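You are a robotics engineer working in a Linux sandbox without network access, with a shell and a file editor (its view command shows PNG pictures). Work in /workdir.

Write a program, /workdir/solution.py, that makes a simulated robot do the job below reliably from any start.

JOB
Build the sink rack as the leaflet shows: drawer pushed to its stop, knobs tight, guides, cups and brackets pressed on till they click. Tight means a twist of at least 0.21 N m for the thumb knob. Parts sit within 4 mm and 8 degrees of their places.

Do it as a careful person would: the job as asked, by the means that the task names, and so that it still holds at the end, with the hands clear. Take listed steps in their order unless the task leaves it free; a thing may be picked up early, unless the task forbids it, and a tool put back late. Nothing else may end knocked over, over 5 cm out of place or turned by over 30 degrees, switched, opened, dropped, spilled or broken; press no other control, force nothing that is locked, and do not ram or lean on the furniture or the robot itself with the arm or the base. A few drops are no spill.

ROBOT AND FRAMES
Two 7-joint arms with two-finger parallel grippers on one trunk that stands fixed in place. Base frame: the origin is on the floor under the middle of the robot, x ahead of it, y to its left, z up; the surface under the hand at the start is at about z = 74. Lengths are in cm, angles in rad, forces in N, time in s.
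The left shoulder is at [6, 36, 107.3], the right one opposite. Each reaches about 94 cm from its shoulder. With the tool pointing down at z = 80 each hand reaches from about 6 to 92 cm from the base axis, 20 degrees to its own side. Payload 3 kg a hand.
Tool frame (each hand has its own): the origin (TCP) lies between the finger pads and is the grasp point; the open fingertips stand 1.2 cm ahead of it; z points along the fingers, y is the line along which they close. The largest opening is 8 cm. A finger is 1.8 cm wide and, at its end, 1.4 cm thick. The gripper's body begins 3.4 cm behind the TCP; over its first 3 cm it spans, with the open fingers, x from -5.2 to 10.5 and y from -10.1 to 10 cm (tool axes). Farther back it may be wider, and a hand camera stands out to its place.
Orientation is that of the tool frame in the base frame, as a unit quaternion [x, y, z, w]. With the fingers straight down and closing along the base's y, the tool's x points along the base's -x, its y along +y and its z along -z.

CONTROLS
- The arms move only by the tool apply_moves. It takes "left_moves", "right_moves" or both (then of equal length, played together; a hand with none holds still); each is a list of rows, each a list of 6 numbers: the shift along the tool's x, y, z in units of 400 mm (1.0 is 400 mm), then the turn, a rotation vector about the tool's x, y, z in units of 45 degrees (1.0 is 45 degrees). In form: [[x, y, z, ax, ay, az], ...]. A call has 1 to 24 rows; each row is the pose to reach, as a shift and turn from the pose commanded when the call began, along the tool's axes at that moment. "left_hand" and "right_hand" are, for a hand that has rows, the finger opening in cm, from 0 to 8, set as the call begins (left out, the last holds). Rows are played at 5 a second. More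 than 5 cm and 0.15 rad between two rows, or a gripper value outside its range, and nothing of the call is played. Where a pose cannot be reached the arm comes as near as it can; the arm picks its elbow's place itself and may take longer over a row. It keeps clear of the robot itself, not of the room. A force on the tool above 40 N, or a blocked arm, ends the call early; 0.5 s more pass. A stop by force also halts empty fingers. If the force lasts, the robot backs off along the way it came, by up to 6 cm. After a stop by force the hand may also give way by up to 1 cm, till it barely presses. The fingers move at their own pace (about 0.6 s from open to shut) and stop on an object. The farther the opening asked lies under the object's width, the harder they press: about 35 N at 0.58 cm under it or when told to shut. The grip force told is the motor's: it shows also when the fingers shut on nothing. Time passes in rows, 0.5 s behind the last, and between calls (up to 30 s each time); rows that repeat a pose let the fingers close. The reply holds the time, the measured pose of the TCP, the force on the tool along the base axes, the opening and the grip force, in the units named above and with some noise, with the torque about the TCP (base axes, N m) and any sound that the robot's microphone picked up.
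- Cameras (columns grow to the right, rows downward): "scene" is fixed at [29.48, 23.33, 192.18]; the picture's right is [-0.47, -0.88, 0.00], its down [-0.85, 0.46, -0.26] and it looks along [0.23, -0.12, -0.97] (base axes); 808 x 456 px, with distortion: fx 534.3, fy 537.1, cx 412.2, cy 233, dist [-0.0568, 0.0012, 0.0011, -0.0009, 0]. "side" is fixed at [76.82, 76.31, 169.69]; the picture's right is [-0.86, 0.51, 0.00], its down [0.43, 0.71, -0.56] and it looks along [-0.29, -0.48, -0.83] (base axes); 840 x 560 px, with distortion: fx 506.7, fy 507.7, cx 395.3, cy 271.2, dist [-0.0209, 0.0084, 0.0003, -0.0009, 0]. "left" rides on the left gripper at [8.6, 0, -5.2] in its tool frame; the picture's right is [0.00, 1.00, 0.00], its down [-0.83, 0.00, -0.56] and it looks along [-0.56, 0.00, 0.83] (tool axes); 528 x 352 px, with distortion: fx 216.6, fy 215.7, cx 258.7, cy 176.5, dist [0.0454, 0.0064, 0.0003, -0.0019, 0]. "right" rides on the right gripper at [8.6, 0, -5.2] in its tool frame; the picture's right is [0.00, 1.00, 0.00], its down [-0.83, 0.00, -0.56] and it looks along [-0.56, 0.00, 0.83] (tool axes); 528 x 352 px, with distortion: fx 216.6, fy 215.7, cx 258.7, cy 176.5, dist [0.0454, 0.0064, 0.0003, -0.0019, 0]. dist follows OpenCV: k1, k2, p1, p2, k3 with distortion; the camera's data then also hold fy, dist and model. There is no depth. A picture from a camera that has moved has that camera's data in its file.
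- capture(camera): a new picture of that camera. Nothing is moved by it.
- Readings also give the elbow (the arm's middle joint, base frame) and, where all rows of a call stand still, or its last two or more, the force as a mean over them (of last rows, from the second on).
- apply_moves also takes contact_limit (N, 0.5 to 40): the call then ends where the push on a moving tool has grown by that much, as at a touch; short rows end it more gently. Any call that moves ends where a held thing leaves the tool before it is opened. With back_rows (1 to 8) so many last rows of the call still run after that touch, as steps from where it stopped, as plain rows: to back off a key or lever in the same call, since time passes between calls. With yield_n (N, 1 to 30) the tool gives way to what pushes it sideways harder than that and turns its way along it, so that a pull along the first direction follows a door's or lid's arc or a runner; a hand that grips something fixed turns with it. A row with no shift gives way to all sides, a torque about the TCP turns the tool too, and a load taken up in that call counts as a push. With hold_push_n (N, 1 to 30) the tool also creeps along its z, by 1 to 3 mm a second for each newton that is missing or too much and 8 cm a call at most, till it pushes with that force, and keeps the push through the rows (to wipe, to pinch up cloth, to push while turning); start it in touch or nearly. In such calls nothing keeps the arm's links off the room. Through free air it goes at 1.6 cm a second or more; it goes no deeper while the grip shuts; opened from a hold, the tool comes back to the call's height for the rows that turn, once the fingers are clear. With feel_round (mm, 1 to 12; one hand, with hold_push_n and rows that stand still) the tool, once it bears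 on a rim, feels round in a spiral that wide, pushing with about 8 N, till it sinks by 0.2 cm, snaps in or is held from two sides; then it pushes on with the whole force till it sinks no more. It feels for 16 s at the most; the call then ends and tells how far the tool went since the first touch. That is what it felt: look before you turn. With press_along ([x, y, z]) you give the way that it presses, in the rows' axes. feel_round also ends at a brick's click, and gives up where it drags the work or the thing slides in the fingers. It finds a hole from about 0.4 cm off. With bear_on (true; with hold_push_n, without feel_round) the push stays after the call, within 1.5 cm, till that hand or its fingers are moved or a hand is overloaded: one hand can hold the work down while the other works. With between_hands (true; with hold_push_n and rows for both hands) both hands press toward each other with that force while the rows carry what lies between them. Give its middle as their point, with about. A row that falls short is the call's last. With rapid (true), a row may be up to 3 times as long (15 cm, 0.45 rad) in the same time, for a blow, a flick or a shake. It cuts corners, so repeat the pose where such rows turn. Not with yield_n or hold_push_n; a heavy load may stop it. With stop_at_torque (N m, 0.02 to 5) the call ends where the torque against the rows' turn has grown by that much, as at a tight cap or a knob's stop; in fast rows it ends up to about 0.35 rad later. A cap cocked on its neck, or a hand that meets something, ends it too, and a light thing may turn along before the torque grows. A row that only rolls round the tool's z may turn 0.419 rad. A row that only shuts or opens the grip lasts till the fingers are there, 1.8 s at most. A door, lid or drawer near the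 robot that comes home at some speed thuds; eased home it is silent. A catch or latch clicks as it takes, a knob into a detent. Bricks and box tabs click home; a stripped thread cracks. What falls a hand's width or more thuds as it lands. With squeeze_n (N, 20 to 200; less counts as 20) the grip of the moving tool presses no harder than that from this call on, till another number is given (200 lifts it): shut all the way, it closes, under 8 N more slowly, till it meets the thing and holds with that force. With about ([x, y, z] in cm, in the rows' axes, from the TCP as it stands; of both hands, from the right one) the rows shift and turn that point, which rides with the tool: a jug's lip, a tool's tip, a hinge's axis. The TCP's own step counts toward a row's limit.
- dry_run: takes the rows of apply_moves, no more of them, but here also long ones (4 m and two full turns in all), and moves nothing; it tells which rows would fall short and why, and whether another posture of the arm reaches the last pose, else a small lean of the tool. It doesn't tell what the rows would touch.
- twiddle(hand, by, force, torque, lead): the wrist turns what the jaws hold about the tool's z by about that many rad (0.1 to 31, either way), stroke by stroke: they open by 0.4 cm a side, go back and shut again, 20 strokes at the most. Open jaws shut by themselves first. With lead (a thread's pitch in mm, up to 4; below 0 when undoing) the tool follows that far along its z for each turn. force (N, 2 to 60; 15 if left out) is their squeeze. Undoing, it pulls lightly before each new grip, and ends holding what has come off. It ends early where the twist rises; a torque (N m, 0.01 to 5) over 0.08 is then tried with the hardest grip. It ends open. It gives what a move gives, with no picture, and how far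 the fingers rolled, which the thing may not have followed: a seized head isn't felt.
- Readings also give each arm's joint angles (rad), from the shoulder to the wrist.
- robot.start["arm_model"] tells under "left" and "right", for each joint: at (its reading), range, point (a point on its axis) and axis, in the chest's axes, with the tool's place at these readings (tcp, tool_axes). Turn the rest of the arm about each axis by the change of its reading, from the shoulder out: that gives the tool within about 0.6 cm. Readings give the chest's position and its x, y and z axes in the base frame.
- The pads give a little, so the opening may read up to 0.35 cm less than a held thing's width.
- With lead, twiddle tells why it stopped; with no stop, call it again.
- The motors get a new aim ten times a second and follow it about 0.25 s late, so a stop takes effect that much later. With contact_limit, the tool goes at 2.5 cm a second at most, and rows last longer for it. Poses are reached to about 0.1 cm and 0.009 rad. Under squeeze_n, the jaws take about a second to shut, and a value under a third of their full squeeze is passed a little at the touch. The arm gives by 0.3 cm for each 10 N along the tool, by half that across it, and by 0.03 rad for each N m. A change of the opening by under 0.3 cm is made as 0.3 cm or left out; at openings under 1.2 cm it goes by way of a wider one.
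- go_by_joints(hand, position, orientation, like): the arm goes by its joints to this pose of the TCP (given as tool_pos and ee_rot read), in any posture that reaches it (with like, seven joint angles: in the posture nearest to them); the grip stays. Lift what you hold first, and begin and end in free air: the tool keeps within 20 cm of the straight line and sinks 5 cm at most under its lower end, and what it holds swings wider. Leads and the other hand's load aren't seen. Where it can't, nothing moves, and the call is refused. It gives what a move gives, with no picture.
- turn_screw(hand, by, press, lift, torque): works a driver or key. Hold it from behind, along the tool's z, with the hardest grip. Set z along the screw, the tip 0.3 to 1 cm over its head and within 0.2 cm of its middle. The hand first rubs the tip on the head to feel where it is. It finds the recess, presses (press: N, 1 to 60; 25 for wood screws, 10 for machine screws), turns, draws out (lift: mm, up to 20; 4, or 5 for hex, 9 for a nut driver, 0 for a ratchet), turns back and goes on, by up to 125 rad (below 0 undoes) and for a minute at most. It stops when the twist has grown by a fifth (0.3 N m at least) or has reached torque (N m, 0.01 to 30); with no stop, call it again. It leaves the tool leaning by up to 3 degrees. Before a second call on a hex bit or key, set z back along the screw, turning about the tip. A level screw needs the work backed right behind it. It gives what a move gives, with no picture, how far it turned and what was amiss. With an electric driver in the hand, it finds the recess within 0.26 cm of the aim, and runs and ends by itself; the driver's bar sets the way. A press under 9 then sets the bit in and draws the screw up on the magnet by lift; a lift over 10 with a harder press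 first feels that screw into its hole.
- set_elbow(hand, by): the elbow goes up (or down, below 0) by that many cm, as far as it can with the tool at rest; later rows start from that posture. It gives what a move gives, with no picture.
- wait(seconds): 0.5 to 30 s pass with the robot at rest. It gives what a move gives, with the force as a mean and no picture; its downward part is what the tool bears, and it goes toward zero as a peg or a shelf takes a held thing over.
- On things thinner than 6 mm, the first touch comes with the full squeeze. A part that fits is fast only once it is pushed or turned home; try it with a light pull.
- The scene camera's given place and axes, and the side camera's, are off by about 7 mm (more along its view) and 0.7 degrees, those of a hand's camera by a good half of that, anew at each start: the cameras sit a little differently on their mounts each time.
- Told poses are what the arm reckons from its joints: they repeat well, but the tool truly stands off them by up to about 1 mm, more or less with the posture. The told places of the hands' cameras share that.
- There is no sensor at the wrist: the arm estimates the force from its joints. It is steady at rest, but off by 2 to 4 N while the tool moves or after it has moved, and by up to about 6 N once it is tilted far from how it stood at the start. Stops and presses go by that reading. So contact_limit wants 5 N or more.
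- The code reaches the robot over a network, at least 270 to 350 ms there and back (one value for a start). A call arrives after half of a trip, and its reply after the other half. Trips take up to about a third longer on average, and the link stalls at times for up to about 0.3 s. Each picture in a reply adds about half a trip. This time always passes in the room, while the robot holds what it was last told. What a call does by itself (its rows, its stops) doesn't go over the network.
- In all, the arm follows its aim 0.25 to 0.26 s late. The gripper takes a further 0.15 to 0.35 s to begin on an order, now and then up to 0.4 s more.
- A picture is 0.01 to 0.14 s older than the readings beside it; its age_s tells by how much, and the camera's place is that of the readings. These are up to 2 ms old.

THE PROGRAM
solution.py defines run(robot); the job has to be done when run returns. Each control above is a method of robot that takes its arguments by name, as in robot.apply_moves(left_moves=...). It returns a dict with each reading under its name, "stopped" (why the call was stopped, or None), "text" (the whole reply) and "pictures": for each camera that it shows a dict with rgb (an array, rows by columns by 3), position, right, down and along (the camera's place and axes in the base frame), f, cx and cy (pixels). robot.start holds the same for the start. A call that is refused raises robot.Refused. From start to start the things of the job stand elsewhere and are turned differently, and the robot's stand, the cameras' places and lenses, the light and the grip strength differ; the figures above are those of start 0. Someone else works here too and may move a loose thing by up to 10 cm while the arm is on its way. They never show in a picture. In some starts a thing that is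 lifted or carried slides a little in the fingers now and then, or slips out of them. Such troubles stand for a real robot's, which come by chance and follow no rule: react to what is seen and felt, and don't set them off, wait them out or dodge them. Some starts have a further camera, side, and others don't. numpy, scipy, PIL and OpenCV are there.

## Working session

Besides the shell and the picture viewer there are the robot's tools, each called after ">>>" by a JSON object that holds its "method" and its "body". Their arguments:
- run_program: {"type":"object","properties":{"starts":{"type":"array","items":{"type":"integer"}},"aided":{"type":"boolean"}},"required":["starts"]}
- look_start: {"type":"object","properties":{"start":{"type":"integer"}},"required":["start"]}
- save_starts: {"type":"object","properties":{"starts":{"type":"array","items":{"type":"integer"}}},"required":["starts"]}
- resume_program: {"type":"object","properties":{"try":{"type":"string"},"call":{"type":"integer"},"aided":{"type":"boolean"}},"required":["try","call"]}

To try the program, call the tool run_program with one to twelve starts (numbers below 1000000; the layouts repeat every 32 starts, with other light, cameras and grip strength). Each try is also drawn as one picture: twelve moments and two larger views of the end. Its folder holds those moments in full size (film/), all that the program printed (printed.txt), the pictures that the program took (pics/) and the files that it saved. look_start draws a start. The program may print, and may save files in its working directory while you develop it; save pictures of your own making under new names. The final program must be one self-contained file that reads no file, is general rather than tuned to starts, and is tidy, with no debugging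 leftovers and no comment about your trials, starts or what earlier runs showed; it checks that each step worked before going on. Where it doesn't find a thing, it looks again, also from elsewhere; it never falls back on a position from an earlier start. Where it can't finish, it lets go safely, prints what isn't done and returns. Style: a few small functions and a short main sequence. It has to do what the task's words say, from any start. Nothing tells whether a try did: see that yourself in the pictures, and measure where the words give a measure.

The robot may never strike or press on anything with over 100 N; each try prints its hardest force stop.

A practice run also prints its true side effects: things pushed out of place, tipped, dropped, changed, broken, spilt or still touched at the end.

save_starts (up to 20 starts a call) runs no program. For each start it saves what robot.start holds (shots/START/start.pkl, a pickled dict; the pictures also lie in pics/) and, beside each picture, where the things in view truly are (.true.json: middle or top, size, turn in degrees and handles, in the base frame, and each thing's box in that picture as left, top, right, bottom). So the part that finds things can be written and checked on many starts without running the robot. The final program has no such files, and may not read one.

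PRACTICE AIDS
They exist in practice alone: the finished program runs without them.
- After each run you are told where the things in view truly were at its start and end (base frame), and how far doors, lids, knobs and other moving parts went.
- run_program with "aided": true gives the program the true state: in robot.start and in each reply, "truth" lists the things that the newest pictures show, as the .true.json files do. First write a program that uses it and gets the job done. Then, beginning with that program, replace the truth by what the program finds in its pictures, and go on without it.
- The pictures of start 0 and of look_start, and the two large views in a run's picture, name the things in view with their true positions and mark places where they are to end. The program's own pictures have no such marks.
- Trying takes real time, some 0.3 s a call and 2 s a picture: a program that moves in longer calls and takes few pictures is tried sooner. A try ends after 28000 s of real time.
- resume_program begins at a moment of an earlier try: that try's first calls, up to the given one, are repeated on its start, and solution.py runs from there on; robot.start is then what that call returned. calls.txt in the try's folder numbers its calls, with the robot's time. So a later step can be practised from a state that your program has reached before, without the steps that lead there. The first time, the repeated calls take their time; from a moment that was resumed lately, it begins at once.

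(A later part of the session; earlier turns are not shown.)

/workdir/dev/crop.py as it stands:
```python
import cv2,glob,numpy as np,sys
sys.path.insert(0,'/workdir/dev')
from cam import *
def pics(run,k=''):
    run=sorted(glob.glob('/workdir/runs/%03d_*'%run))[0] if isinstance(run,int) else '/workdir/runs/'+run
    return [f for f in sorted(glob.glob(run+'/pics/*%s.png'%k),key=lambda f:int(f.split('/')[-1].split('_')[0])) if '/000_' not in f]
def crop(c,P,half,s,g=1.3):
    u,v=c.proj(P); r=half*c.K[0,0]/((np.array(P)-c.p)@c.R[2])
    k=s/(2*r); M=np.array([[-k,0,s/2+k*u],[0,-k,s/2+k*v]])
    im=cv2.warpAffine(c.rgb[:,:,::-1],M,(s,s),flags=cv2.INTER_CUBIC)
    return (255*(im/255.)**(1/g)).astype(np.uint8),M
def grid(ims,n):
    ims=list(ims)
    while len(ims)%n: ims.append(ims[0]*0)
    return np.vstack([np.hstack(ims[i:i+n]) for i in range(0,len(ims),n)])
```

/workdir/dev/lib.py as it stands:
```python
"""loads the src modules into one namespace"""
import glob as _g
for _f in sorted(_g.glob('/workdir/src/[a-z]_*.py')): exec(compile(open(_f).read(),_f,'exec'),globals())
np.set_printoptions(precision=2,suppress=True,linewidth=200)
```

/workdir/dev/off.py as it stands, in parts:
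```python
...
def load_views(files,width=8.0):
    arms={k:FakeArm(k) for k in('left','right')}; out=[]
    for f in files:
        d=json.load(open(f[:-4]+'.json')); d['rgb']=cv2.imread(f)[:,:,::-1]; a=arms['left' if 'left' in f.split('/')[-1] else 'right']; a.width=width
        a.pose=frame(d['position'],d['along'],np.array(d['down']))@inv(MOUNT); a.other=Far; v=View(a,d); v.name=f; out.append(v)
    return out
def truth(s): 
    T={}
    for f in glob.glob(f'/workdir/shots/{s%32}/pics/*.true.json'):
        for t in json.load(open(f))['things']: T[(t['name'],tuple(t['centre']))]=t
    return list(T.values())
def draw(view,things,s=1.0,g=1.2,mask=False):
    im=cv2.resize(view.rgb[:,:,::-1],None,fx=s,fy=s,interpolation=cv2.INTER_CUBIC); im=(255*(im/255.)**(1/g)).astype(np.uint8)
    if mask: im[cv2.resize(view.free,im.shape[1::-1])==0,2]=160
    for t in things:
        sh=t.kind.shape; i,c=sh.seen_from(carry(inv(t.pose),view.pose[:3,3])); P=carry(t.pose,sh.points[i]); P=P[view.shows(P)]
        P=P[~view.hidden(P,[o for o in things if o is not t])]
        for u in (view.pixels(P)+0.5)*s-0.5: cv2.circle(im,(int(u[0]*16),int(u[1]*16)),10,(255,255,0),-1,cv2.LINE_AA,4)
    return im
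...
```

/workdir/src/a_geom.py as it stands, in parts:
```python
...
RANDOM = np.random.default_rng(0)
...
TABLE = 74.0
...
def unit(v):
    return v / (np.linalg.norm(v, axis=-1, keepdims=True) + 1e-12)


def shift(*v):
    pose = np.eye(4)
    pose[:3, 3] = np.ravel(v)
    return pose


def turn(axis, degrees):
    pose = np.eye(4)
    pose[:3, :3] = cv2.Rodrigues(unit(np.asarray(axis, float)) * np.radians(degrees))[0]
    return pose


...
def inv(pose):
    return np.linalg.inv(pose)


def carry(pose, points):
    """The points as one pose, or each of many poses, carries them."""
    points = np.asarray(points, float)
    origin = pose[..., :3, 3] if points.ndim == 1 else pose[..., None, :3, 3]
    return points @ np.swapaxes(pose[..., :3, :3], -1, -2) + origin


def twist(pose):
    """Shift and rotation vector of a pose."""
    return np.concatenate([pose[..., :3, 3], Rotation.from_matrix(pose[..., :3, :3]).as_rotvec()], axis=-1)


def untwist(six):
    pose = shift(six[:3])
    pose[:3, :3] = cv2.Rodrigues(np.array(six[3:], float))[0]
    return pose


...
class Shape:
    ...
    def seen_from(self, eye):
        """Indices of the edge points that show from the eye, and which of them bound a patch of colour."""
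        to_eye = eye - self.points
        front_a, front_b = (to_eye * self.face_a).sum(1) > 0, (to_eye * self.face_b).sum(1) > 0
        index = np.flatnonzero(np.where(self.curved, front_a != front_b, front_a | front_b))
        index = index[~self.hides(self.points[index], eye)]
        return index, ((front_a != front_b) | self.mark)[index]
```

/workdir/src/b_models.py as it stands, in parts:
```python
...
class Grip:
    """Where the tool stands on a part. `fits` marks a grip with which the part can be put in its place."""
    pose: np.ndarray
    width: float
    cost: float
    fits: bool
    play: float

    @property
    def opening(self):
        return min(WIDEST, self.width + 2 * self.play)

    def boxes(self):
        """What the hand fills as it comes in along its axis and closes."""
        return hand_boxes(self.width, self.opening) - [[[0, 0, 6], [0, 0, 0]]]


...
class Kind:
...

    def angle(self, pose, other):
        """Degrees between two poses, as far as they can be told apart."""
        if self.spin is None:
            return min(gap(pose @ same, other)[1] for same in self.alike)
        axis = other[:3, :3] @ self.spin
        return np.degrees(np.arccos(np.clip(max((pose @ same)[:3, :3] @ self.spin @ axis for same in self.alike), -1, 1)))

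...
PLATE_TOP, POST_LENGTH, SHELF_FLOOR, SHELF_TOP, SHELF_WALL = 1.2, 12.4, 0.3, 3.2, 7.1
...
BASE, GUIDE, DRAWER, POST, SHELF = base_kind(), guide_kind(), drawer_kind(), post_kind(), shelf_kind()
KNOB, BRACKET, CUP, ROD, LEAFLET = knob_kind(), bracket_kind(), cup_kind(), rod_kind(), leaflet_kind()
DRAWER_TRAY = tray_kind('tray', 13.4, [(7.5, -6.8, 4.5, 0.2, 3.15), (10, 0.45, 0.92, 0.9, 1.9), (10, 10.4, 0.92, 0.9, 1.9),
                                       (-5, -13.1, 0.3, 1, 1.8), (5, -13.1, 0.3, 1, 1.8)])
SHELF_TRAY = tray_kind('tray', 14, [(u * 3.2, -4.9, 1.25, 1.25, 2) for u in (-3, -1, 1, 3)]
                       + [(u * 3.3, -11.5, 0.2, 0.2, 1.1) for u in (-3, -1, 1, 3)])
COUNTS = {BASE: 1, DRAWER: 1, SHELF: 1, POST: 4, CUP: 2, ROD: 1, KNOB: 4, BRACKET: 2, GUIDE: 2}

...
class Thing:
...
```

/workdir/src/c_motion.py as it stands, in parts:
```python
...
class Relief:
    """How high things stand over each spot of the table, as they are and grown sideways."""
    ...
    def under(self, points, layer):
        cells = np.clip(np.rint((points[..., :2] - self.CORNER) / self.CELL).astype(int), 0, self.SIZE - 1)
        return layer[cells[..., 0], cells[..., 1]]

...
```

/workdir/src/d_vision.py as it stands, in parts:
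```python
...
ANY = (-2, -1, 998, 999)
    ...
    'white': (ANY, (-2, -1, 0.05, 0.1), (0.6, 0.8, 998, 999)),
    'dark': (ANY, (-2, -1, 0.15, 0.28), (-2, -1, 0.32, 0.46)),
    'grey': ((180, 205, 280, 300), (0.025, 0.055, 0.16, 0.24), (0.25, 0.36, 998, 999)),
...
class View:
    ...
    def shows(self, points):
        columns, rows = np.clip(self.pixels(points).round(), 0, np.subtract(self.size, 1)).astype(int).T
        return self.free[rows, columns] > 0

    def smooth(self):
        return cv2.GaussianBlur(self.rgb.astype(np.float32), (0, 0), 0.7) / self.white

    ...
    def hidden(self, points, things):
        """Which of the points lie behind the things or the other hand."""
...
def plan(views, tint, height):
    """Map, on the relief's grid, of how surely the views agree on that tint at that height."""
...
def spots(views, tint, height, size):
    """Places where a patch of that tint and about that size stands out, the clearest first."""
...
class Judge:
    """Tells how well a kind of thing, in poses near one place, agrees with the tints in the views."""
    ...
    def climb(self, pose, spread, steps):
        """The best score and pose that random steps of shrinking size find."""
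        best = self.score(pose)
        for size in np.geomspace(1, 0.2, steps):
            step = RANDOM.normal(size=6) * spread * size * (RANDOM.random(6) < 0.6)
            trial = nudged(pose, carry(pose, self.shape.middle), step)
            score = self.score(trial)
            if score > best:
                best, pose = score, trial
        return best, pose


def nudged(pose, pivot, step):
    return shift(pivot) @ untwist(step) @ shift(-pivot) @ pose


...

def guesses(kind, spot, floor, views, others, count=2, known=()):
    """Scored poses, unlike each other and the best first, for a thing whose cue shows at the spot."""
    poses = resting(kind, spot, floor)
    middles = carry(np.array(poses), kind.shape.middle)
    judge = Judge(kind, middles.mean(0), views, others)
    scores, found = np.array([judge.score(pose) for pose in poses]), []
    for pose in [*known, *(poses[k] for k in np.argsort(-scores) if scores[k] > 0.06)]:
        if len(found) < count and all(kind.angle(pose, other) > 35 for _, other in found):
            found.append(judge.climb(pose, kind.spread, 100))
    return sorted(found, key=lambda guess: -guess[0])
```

View /workdir/v/a.png

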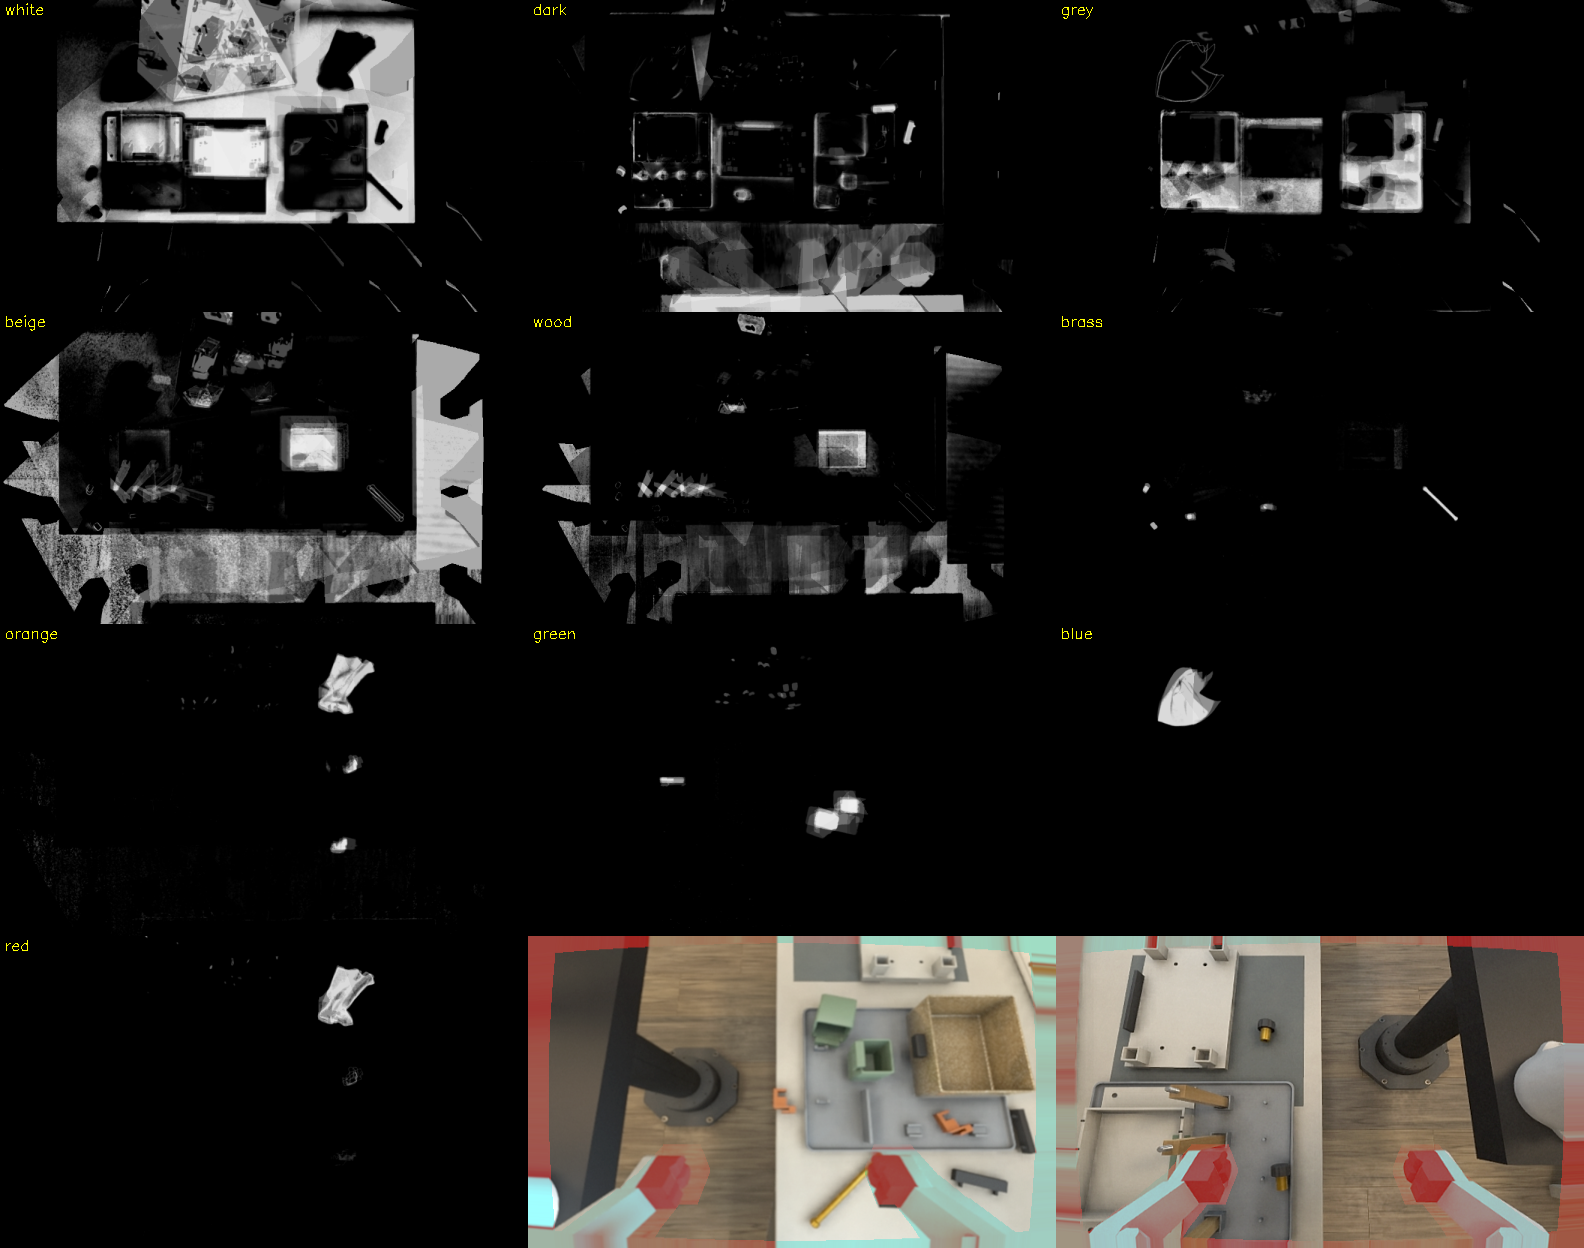

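```bash
cd /workdir; cat >> src/d_vision.py <<'E'


# ------------------------------------------------------------------ fitting edges

def edge_samples(thing, view, others, reach):
    """For the edge points that show: edge strength across each, by half pixels, and how they move in the picture
    with the thing (the first six columns) and with the camera."""
    shape, camera = thing.kind.shape, view.pose
    index, bounds = shape.seen_from(carry(inv(thing.pose), camera[:3, 3]))
    points = carry(thing.pose, shape.points[index])
    keep = view.shows(points) & (carry(inv(camera), points)[:, 2] > 3) & ~view.hidden(points, others)
    index, bounds, points = index[keep], bounds[keep], points[keep]
    pixels, seen = view.pixels(points), carry(inv(camera), points)
    along = unit(view.pixels(points + 0.01 * shape.along[index] @ thing.pose[:3, :3].T) - pixels)
    across = along[:, ::-1] * (1, -1)
    steps = np.arange(-reach - 0.5, reach + 0.6, 0.5)
    places = (pixels[:, None] + steps[:, None] * across[:, None])[:, None] + (np.arange(-1, 2)[:, None] * along[:, None])[:, :, None]
    if not len(points):
        return np.zeros((0, len(steps) - 2)), np.zeros((0, 12))
    colours = cv2.remap(view.smooth(), places.reshape(len(points), -1, 2).astype(np.float32), None, cv2.INTER_CUBIC,
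                        borderMode=cv2.BORDER_REPLICATE).reshape(len(points), 3, -1, 3).mean(1)
    strength = np.linalg.norm(colours[:, 2:] - colours[:, :-2], axis=2)
    slope = across * view.lens.diagonal()[:2] / seen[:, 2:]
    by_camera = np.c_[slope, -(slope * seen[:, :2]).sum(1) / seen[:, 2]]
    by_room = by_camera @ camera[:3, :3].T
    return strength, np.c_[by_room, np.cross(points - thing.middle, by_room), -by_camera, -np.cross(seen, by_camera)]


def ridges(strength):
    """Edge strength, capped and measured against its surroundings."""
    capped = (strength / (strength + 0.08)).astype(np.float32)
    return capped - cv2.GaussianBlur(capped, (0, 1), 5, borderType=cv2.BORDER_REPLICATE)


def best_step(strength, moves, spread):
    """The step, drawn round zero with that spread, that lays the points on the strongest edges."""
    gain, middle, rows = ridges(strength), strength.shape[1] // 2, np.arange(len(strength))
    mean, scatter = np.zeros(len(spread)), np.eye(len(spread))
    for blur in (3, 3, 2, 2, 1.5, 1, 1, 0.5):
        draws = RANDOM.multivariate_normal(mean, scatter, 250, method='cholesky')
        columns = np.clip(np.rint(2 * (draws * spread) @ moves.T).astype(int) + middle, 0, 2 * middle)
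        scores = cv2.GaussianBlur(gain, (0, 1), blur)[rows, columns].mean(1) - 0.001 * (draws ** 2).sum(1)
        elite = draws[np.argsort(-scores)[:25]]
        scatter = 0.8 * np.cov((elite - mean).T, ddof=0) + 0.2 * scatter + 1e-6 * np.eye(len(spread))
        mean = elite.mean(0)
    return mean * spread


def nearest_edges(strength):
    """Offset (pixels) and weight of the edge nearest to each point."""
    offsets, rows = (np.arange(1, strength.shape[1] - 1) - strength.shape[1] // 2) / 2, np.arange(len(strength))
    inner = strength[:, 1:-1]
    merit = ((inner >= strength[:, :-2]) & (inner > strength[:, 2:])) * inner * np.exp(-0.5 * (offsets / 1.2) ** 2)
    peak = merit.argmax(1)
    before, at, after = (strength[rows, peak + k] for k in range(3))
    offset = offsets[peak] + 0.25 * (before - after) / np.minimum(before - 2 * at + after, -1e-6)
    weight = (merit[rows, peak] > 0) * at ** 2 / (at ** 2 + 0.05 ** 2) / (1 + (offset / 0.9) ** 2) ** 2
    return np.where(weight > 0, offset, 0), weight


def fit(thing, views, others, spread, basis=np.eye(6), camera_spread=np.zeros(6)):
    """Moves the thing, and with a camera spread the first view's camera, till its edges lie on those in the views.
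    `spread` is how far off it may be along the axes of `basis`. Returns how well the edges agree, from 0 to 1."""
    arm, spread = views[0].arm, np.r_[spread, camera_spread]
    scale = np.eye(12) * spread
    scale[:6, :6] = basis @ scale[:6, :6]
    scale, gone, agreement = scale[:, spread > 0], np.zeros((spread > 0).sum()), 0
    for search in (1, 0.35, 0, 0, 0, 0):
        samples = [edge_samples(thing, view, others, 14 if search else 3) for view in views]
        strength, moves = (np.vstack(column) for column in zip(*samples))
        if len(strength) < 12:
            return 0
        moves = moves @ scale
        if search:
            some = RANDOM.permutation(len(moves))[:900]
            step = best_step(strength[some], moves[some], np.full(len(gone), search))
        else:
            offsets, weights = nearest_edges(strength)
            weighted, agreement = moves.T * weights, weights.mean()
            step = np.linalg.solve(weighted @ moves + 4 * np.eye(len(gone)), weighted @ offsets - 4 * gone)
        gone += step
        thing.pose = nudged(thing.pose, thing.middle, scale[:6] @ step)
        arm.camera_fix = arm.camera_fix @ untwist(scale[6:] @ step)
    return agreement
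E
cat > src/f_stock.py <<'E'


# ------------------------------------------------------------------ taking stock

def table_top(views):
    """Map of where the table is."""
    bright = (plan(views, 'white', TABLE) + plan(views, 'grey', TABLE) > 0.45).astype(np.uint8)
    outlines = cv2.findContours(cv2.morphologyEx(bright, cv2.MORPH_OPEN, np.ones((7, 7))), cv2.RETR_EXTERNAL, cv2.CHAIN_APPROX_SIMPLE)[0]
    areas = [cv2.contourArea(outline) for outline in outlines]
    top = np.zeros_like(bright)
    cv2.fillConvexPoly(top, cv2.convexHull(np.vstack([o for o, area in zip(outlines, areas) if area > max(areas) / 5])), 1)
    return top


def cloths(views):
    """Heights of the cloths on the table."""
    cloth = (plan(views, 'blue', TABLE + 1) + plan(views, 'red', TABLE + 1) > 0.35).astype(np.uint8)
    cloth = cv2.morphologyEx(cloth, cv2.MORPH_CLOSE, np.ones((3, 3)))
    cloth &= cv2.dilate(cv2.erode(cloth, np.ones((19, 19))), np.ones((49, 49)))
    return TABLE + np.minimum(4, 1.5 * Relief.CELL * cv2.distanceTransform(cloth, cv2.DIST_L2, 3))


def floor_at(things, spot):
    """Height of the table, or of the tray or base that lies there."""
    floor = TABLE
    for thing in things:
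        if thing.kind in FLOORS and (np.abs(carry(inv(thing.pose), spot)[:2]) < thing.kind.shape.corners.max(0)[:2]).all():
            floor = max(floor, thing.pose[2, 3] + FLOORS[thing.kind])
    return floor


def cue_spots(kind, views):
    tint, point, size = kind.cue
    heights = {round(TABLE + 0.2 + carry(rest, point)[2] - carry(rest, kind.shape.corners)[:, 2].min()) for rest in kind.rests}
    heights = {min(heights) + 0.5, max(heights)} if max(heights) > min(heights) + 3 else {np.mean(list(heights))}
    return [spots(views, tint, height, size) for height in sorted(heights, reverse=True)]


def detect(kind, count, views, things, allowed):
    """Adds up to `count` things of that kind, found at spots that are `allowed`; returns them."""
    places = [spot for layer in cue_spots(kind, views) for spot in [spot for spot in layer if allowed(spot)][:2 * count + 4]]
    best = lambda spot, **options: (guesses(kind, spot, floor_at(things, spot), views, things, **options) or [(0, None)])[0]
    ranked, found = [(*best(spot, count=1, steps=25), spot) for spot in places], []
    for score, pose, spot in sorted(ranked, key=lambda entry: -entry[0]):
        if len(found) < count and score > 0.1:
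            score, pose = best(spot, known=[pose])
            print(kind.name, spot.round(0), round(score, 2))
            if score > SURE:
                found.append(Thing(kind, pose))
                things.append(found[-1])
    return found
SURE=0.25
E
python - <<'E'
p='/workdir/src/d_vision.py'; s=open(p).read()
s=s.replace("others, count=2, known=()):","others, count=3, steps=100, known=()):").replace("kind.spread, 100))","kind.spread, steps))")
open(p,'w').write(s)
p='/workdir/src/b_models.py'; s=open(p).read()
s=s.replace("COUNTS = {","FLOORS = {DRAWER_TRAY: 0.4, SHELF_TRAY: 0.4, BASE: PLATE_TOP}\nCOUNTS = {")
open(p,'w').write(s)
E
cd dev; cat > t3.py <<'E'
from off import *
import sys
NAMES={'base':'rack base','drawer':'rack drawer','post':'rack post','shelf':'rack shelf','rod':'rag rod','guide':'drawer guide','knob':'thumb knob','cup':'brush cup','bracket':'rail bracket'}
def check(s,things):
    out=[]
    for t in truth(s):
        c=[x for x in things if NAMES.get(x.kind.name)==t['name']]
        if not c: out.append(t['name']+' MISSING'); continue
        x=min(c,key=lambda x:np.linalg.norm(x.middle-t['centre'])); d=np.linalg.norm(x.middle-t['centre'])
        tilt=np.degrees(np.arccos(np.clip(x.pose[2,2],-1,1)))
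        out.append('%s %.1f'%(x.kind.name,d)+(' BAD' if d>1 else '')+(' tilt %d/%d'%(tilt,t['tilt']) if abs(tilt-t['tilt'])>15 and x.kind is not ROD else ''))
    print(s,', '.join(out))
if __name__=='__main__':
  for s in map(int,sys.argv[1:]):
    V=load_views(pics(f'011_start{s}')[-11:]); t0=time.time()
    top=table_top(V); r=Relief([]); things=[]
    near=cv2.dilate(top,np.ones((9,9))); on=lambda spot: r.under(spot,near)>0
    for kind,n in COUNTS.items():
        t=time.time(); detect(kind,n,V,things,on); print('   time',round(time.time()-t,1))
    check(s,things); print(time.time()-t0)
    cv2.imwrite('/workdir/v/a.png',grid([draw(v,things) for v in V],3))
E
python t3.py 17
```

```text
base [77. 22. 76.] 0.58
   time 0.4
drawer [74. -8. 77.] 0.55
   time 0.2
shelf [67. 49. 74.] 0.36
   time 0.4
post [60. 51. 76.] 0.76
post [60. 57. 81.] 0.75
post [60. 51. 81.] 0.01
post [61. 57. 76.] 0.0
post [60. 38. 81.] 0.65
post [60. 44. 81.] 0.69
   time 0.8
cup [ 58. -11.  78.] 0.72
cup [54. -3. 78.] 0.78
   time 0.5
rod [ 56. -32.  76.] 0.7
   time 0.2
knob [51. 51. 76.] 0.63
knob [54. 26. 76.] 0.51
   time 0.7
bracket [ 71. -22.  76.] 0.78
bracket [ 45. -18.  76.] 0.66
   time 0.8
guide [ 73. -31.  76.] 0.64
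guide [ 82. -24.  76.] 0.63
   time 0.6
17 base 0.3, drawer 0.9, post 0.2, post 0.5, post 0.2, post 0.3, shelf 0.7, rod 0.8, guide 0.8, guide 0.7 tilt 111/90, knob 18.1 BAD, knob 0.5, knob 13.9 BAD, knob 0.4, cup 0.8 tilt 150/81, bracket 1.0
4.834690093994141
```

```bash
cd /workdir; python - <<'E'
p='/workdir/src/d_vision.py'; s=open(p).read()
s=s.replace("""    'dark': (ANY,""","""    'pale': (ANY, (-2, -1, 0.1, 0.15), (0.28, 0.4, 998, 999)),
    'dark': (ANY,""")
s+='''

def resolve(kind, spot, floor, views, others, known=(), count=3):
    """The likeliest pose of a thing whose cue shows at the spot: its merit, from 0 to 1, and the thing."""
    best, found = (0, None), guesses(kind, spot, floor, views, others, count, known=known)
    for score, pose in found:
        if score > 0.6 * found[0][0]:
            thing = Thing(kind, pose)
            agreement = fit(thing, views, others, kind.slack)
            score = Judge(kind, thing.middle, views, others).score(thing.pose)
            best = max(best, (np.sqrt(max(score, 0) * agreement), thing), key=lambda entry: entry[0])
    return best
'''
open(p,'w').write(s)
p='/workdir/src/b_models.py'; s=open(p).read()
s=s.replace('''    def angle(self''','''    @property
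    def slack(self):
        """How far off a good guess may be."""
        tilt = 0.07 if len(self.rests) > 1 else 0.004
        return np.array([0.35, 0.35, 0.15, tilt, tilt, 0.35 / self.shape.radius])

    def angle(self''')
open(p,'w').write(s)
p='/workdir/src/f_stock.py'; s=open(p).read()
s=s.replace("(plan(views, 'white', TABLE) + plan(views, 'grey', TABLE) > 0.45)","(plan(views, 'pale', TABLE) > 0.45)")
a=s.index('def detect')
s=s[:a]+'''def detect(kind, count, views, things, allowed):
    """Adds up to `count` things of that kind, found at spots that are `allowed`; returns them."""
    places = [spot for layer in cue_spots(kind, views) for spot in [spot for spot in layer if allowed(spot)][:2 * count + 4]]
    ranked = [(*guess, spot) for spot in places for guess in guesses(kind, spot, floor_at(things, spot), views, things, 1, 25)]
    found = []
    for score, pose, spot in sorted(ranked, key=lambda entry: -entry[0]):
        if len(found) < count and score > 0.1:
            merit, thing = resolve(kind, spot, floor_at(things, spot), views, things, [pose])
            DEBUG and print('  ', kind.name, spot.round(0), round(score, 2), round(merit, 2))
            if merit > SURE:
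                found.append(thing)
                things.append(thing)
    return found


def detect_furniture(views, things):
    """Adds the trays and the leaflet, which stand round the base."""
    base = next(thing for thing in things if thing.kind is BASE).middle
    for kind, side in ((DRAWER_TRAY, -1), (SHELF_TRAY, 1)):
        starts = [shift(base[0] + x, base[1] + side * y, TABLE) @ turn(Z, -90) for x in range(-15, 10, 3) for y in range(22, 42, 3)]
        things.append(best_of(kind, starts, views, things))
    starts = [shift(base[0] + x, base[1] + y, TABLE) @ turn(Z, yaw) @ LEAFLET.rests[0]
              for x in np.arange(14, 31, 1.5) for y in np.arange(-9, 10, 1.5) for yaw in range(-100, -79, 5)]
    things.append(best_of(LEAFLET, starts, views, things))


def best_of(kind, poses, views, others):
    judge = Judge(kind, carry(np.array(poses), kind.shape.middle).mean(0), views, others, 6)
    scores = [judge.score(pose) for pose in poses]
    score, pose = max((judge.climb(poses[k], kind.spread, 80) for k in np.argsort(scores)[-3:]), key=lambda guess: guess[0])
    thing = Thing(kind, pose)
    agreement = fit(thing, views, others, kind.slack * (2, 2, 1, 1, 1, 1))
    DEBUG and print('  ', kind.name, thing.pose[:3, 3].round(1), np.degrees(np.arctan2(thing.pose[1,0],thing.pose[0,0])).round(1), round(score, 2), round(agreement, 2))
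    return thing
SURE=0.25
DEBUG=1
'''
open(p,'w').write(s)
E
cd dev; python - <<'E'
s=open('t3.py').read()
s=s.replace("""        t=time.time(); detect(kind,n,V,things,on); print('   time',round(time.time()-t,1))
""","""        t=time.time(); detect(kind,n,V,things,on)
        if kind is BASE:
            for side in ('left','right'):
                vs=[v for v in V if v.arm.side==side]; a=fit(things[0],vs,[],BASE.slack*[1,1,0.3,0.5,0.5,1],camera_spread=np.r_[[0.25]*3,[0.005]*3]); print(side,round(a,2),twist(vs[0].arm.camera_fix)*[1,1,1,57,57,57])
        if kind is SHELF: detect_furniture(V,things)
""")
open('t3.py','w').write(s)
E
python t3.py 17
```

```text
   base [77. 22. 76.] 0.51 0.42
left 0.63 [-0.11  0.12  0.14 -0.1   0.11  0.01]
right 0.47 [ 0.11  0.04  0.33 -0.34  0.27  0.2 ]
   drawer [74. -9. 77.] 0.59 0.44
   shelf [67. 49. 74.] 0.37 0.41
   tray [ 65.1 -12.9  74.1] -90.0 0.53 0.35
   tray [65.5 48.2 74.1] -90.3 0.28 0.32
   leaflet [87.7 17.6 74.3] -81.8 0.45 0.45
   post [60. 51. 81.] 0.78 0.59
   post [60. 51. 76.] 0.76 0.21
   post [60. 57. 81.] 0.69 0.48
   post [61. 58. 76.] 0.68 0.02
   post [60. 45. 81.] 0.66 0.54
   post [60. 38. 76.] 0.65 0.59
   cup [54. -4. 78.] 0.81 0.52
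   cup [ 59. -12.  78.] 0.79 0.52
   rod [ 56. -32.  76.] 0.51 0.48
   knob [48. 63. 76.] 0.77 0.76
   knob [60. 66. 76.] 0.76 0.72
   knob [51. 51. 76.] 0.64 0.63
   knob [54. 26. 76.] 0.51 0.58
   bracket [ 72. -22.  76.] 0.75 0.59
   bracket [ 46. -18.  76.] 0.64 0.52
   guide [ 82. -24.  76.] 0.64 0.49
   guide [ 74. -31.  76.] 0.6 0.57
17 base 0.6, drawer 0.1, post 0.6, post 0.4, post 0.4, post 0.3, shelf 0.1, rod 1.8 BAD, guide 0.6, guide 0.5, knob 0.2, knob 0.2, knob 0.9, knob 0.3, cup 0.4, bracket 0.4
13.83668828010559
```

View /workdir/v/a.png

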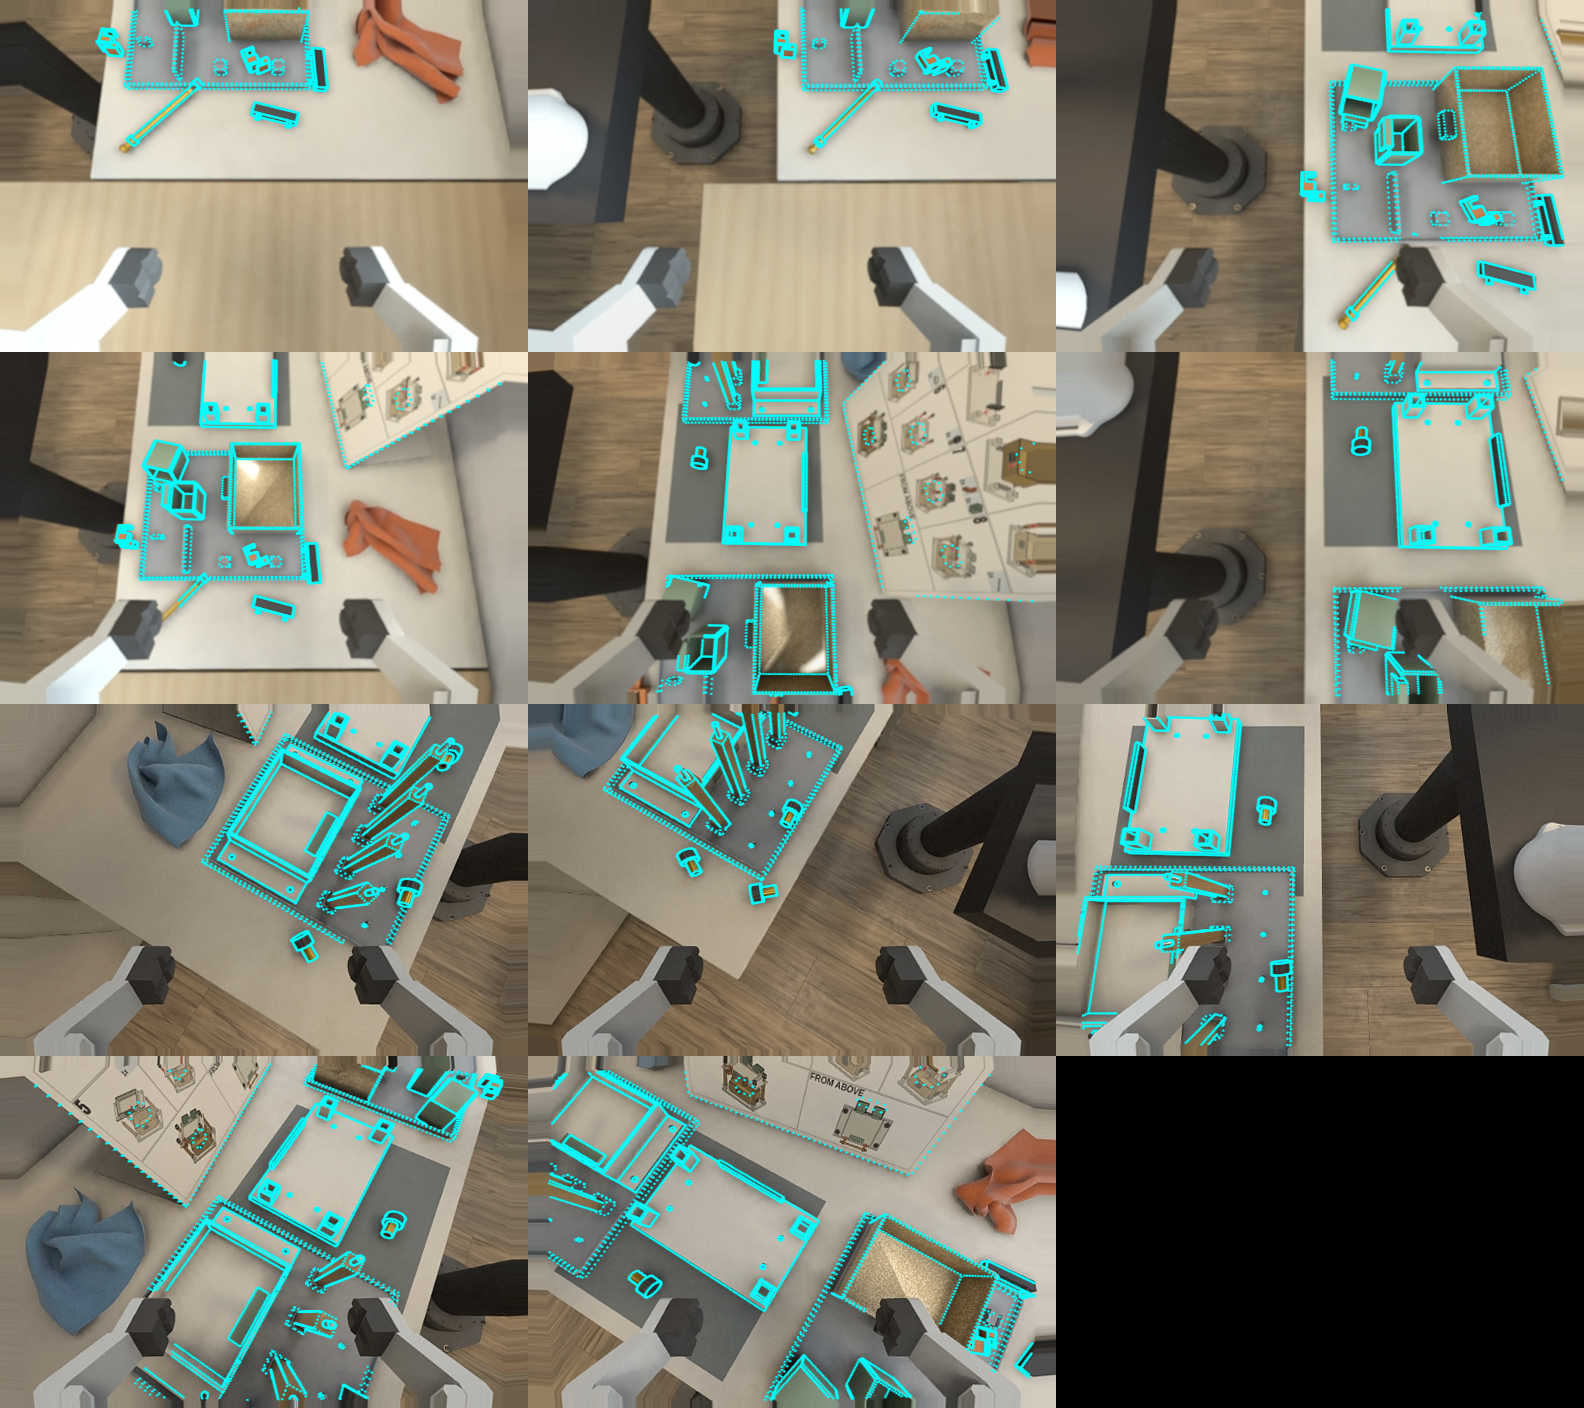

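```bash
cd /workdir; python - <<'E'
p='/workdir/src/d_vision.py'; s=open(p).read()
a=s.index("        best = self.score(pose)\n"); b=s.index("        return best, pose\n")
s=s[:a]+'''        best, step = self.score(pose), None
        for size in np.geomspace(1.2, 0.25, steps):
            if step is None:
                step = RANDOM.normal(size=6) * spread * size * (RANDOM.random(6) < 0.6)
                step[:3] = step[:3] if RANDOM.random() < 0.75 else 2 * step[0] * unit(pose[:3, RANDOM.integers(3)] * (1, 1, 0))
            trial = nudged(pose, carry(pose, self.shape.middle), step)
            score = self.score(trial)
            best, pose, step = (score, trial, step) if score > best else (best, pose, None)
'''+s[b:]
open(p,'w').write(s)
E
cd dev; sed -i 's/^import sys$/import sys,lib,os\nlib.DEBUG=int(os.environ.get("D",0)); CAL=int(os.environ.get("C",0))/; s/if kind is BASE:/if kind is BASE and CAL:/' t3.py; sed -i "s/out.append('%s %.1f'%(x.kind.name,d)+/out.append('%s%.1f'%(x.kind.name[:2],d)+/; s/check(s,things); print(time.time()-t0)/check(s,things); print('    ',[k.name for k,n in COUNTS.items() if sum(t.kind is k for t in things)!=n],[t.pose[:2,3].round(1) for t in things if t.kind.name in ('tray','leaflet')],round(time.time()-t0))/" t3.py
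(python t3.py 0 1 5 8 10 11 > /tmp/o1 2>&1 &  python t3.py 13 16 17 21 26 31 > /tmp/o2 2>&1; wait); cat /tmp/o1 /tmp/o2
```

```text
Traceback (most recent call last):
  File "/workdir/dev/t3.py", line 24, in <module>
    if kind is SHELF: detect_furniture(V,things)
                      ~~~~~~~~~~~~~~~~^^^^^^^^^^
  File "/workdir/src/f_stock.py", line 56, in detect_furniture
    base = next(thing for thing in things if thing.kind is BASE).middle
           ~~~~^^^^^^^^^^^^^^^^^^^^^^^^^^^^^^^^^^^^^^^^^^^^^^^^^
StopIteration
13 ba0.3, dr0.7, po0.5, po1.0, po0.5, po0.3, sh0.6, ro0.3, gu1.1 BAD tilt 59/0, gu0.8, kn0.4, kn0.4, kn1.0, kn0.5, cu0.6, br0.7
     [] [array([ 55.5, -22.5]), array([53.4, 15. ]), array([81.5,  8.3])] 18
16 ba0.5, dr0.5, po0.6, po0.6, po0.7, po0.7, sh0.5, ro0.6, gu0.4, gu0.5, kn0.5, kn0.6, kn0.5, kn0.6, cu0.5, br0.6
     [] [array([ 70.4, -18.4]), array([70.8, 25.8]), array([95.1, 15.2])] 13
17 ba0.5, dr0.8, po0.5, po0.2, po0.4, po0.4, sh0.4, ro1.0, gu0.5 tilt 95/112, gu0.9, kn0.5, kn0.4, kn0.5, kn0.5, cu1.1 BAD, br0.9
     [] [array([ 64.6, -12.6]), array([65.3, 47.9]), array([86.5, 17.6])] 13
21 ba0.1, dr0.3, po0.4, po0.3, po0.4, po0.3, sh0.2, ro0.4, gu0.4, gu21.9 BAD, kn0.3, kn0.3, kn0.4, kn0.4, cu0.3, br0.4
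     [] [array([ 70., -18.]), array([67.1, 18.4]), array([96. , 13.3])] 14
Traceback (most recent call last):
  File "/workdir/dev/t3.py", line 24, in <module>
    if kind is SHELF: detect_furniture(V,things)
                      ~~~~~~~~~~~~~~~~^^^^^^^^^^
  File "/workdir/src/f_stock.py", line 56, in detect_furniture
    base = next(thing for thing in things if thing.kind is BASE).middle
           ~~~~^^^^^^^^^^^^^^^^^^^^^^^^^^^^^^^^^^^^^^^^^^^^^^^^^
StopIteration
```

```bash
cd /workdir/dev; cat > t4.py <<'E'
from off import *
import sys,lib
s=int(sys.argv[1]); kind=eval(sys.argv[2])
V=load_views(pics(f'011_start{s}')[-11:]); top=table_top(V); r=Relief([]); near=cv2.dilate(top,np.ones((9,9))); on=lambda spot: r.under(spot,near)>0
print([(t['name'],t['centre']) for t in truth(s) if kind.name in t['name']])
for l in cue_spots(kind,V): print([(p.round(0)[:2].tolist(),bool(on(p))) for p in l[:24]])
th=[]; detect(kind,1,V,th,on)
ims=[cv2.cvtColor(cv2.resize((np.clip(p,0,1)*255).astype(np.uint8)[::-1,::-1],(528,352)),cv2.COLOR_GRAY2BGR) for p in (top,plan(V,kind.cue[0],75.5),plan(V,'white',75))]
cv2.imwrite('/workdir/v/a.png',grid(ims+[draw(V[k],th) for k in (2,4,5,8,9,10)],3))
E
python t4.py 26 BASE; python t4.py 0 BASE
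```

```text
[('rack base', [70.4, -2.1, 75.9])]
[([53.0, 10.0], True), ([53.0, 29.0], True), ([30.0, 48.0], False), ([67.0, -28.0], True), ([15.0, -58.0], False), ([20.0, -46.0], False), ([18.0, 46.0], False), ([80.0, -50.0], True), ([65.0, 48.0], True), ([46.0, 32.0], True), ([50.0, -35.0], True), ([27.0, -10.0], False), ([45.0, -33.0], True), ([28.0, -36.0], False), ([19.0, 38.0], False), ([79.0, -4.0], True), ([79.0, 1.0], True), ([20.0, 29.0], False), ([67.0, 64.0], False), ([20.0, 12.0], False), ([20.0, 18.0], False), ([44.0, 48.0], True), ([38.0, 3.0], False), ([100.0, 60.0], False)]
   base [ 80. -50.  76.] 0.25 0.14
   base [ 67. -28.  76.] 0.22 0.15
   base [65. 48. 76.] 0.18 0.12
   base [46. 32. 76.] 0.18 0.13
   base [53. 29. 76.] 0.17 0.13
   base [53. 10. 76.] 0.14 0.1
[('rack base', [57.7, 16.5, 75.9])]
[([40.0, -33.0], True), ([28.0, 50.0], False), ([104.0, 77.0], True), ([46.0, 58.0], True), ([94.0, 37.0], True), ([19.0, -47.0], False), ([75.0, 85.0], False), ([17.0, 48.0], False), ([49.0, 85.0], False), ([50.0, 46.0], True), ([63.0, 67.0], True), ([27.0, -36.0], False), ([95.0, 80.0], True), ([23.0, 70.0], False), ([66.0, 19.0], True), ([62.0, -34.0], True), ([50.0, -8.0], True), ([33.0, -21.0], False), ([66.0, 14.0], True), ([51.0, 40.0], True), ([54.0, 30.0], True), ([27.0, -10.0], False), ([33.0, 2.0], False), ([43.0, 54.0], True)]
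   base [46. 58. 76.] 0.4 0.19
   base [ 40. -33.  76.] 0.3 0.15
   base [50. 46. 76.] 0.26 0.23
   base [104.  77.  76.] 0.25 0.09
   base [94. 37. 76.] 0.19 0.13
   base [63. 67. 76.] 0.18 0.14
```

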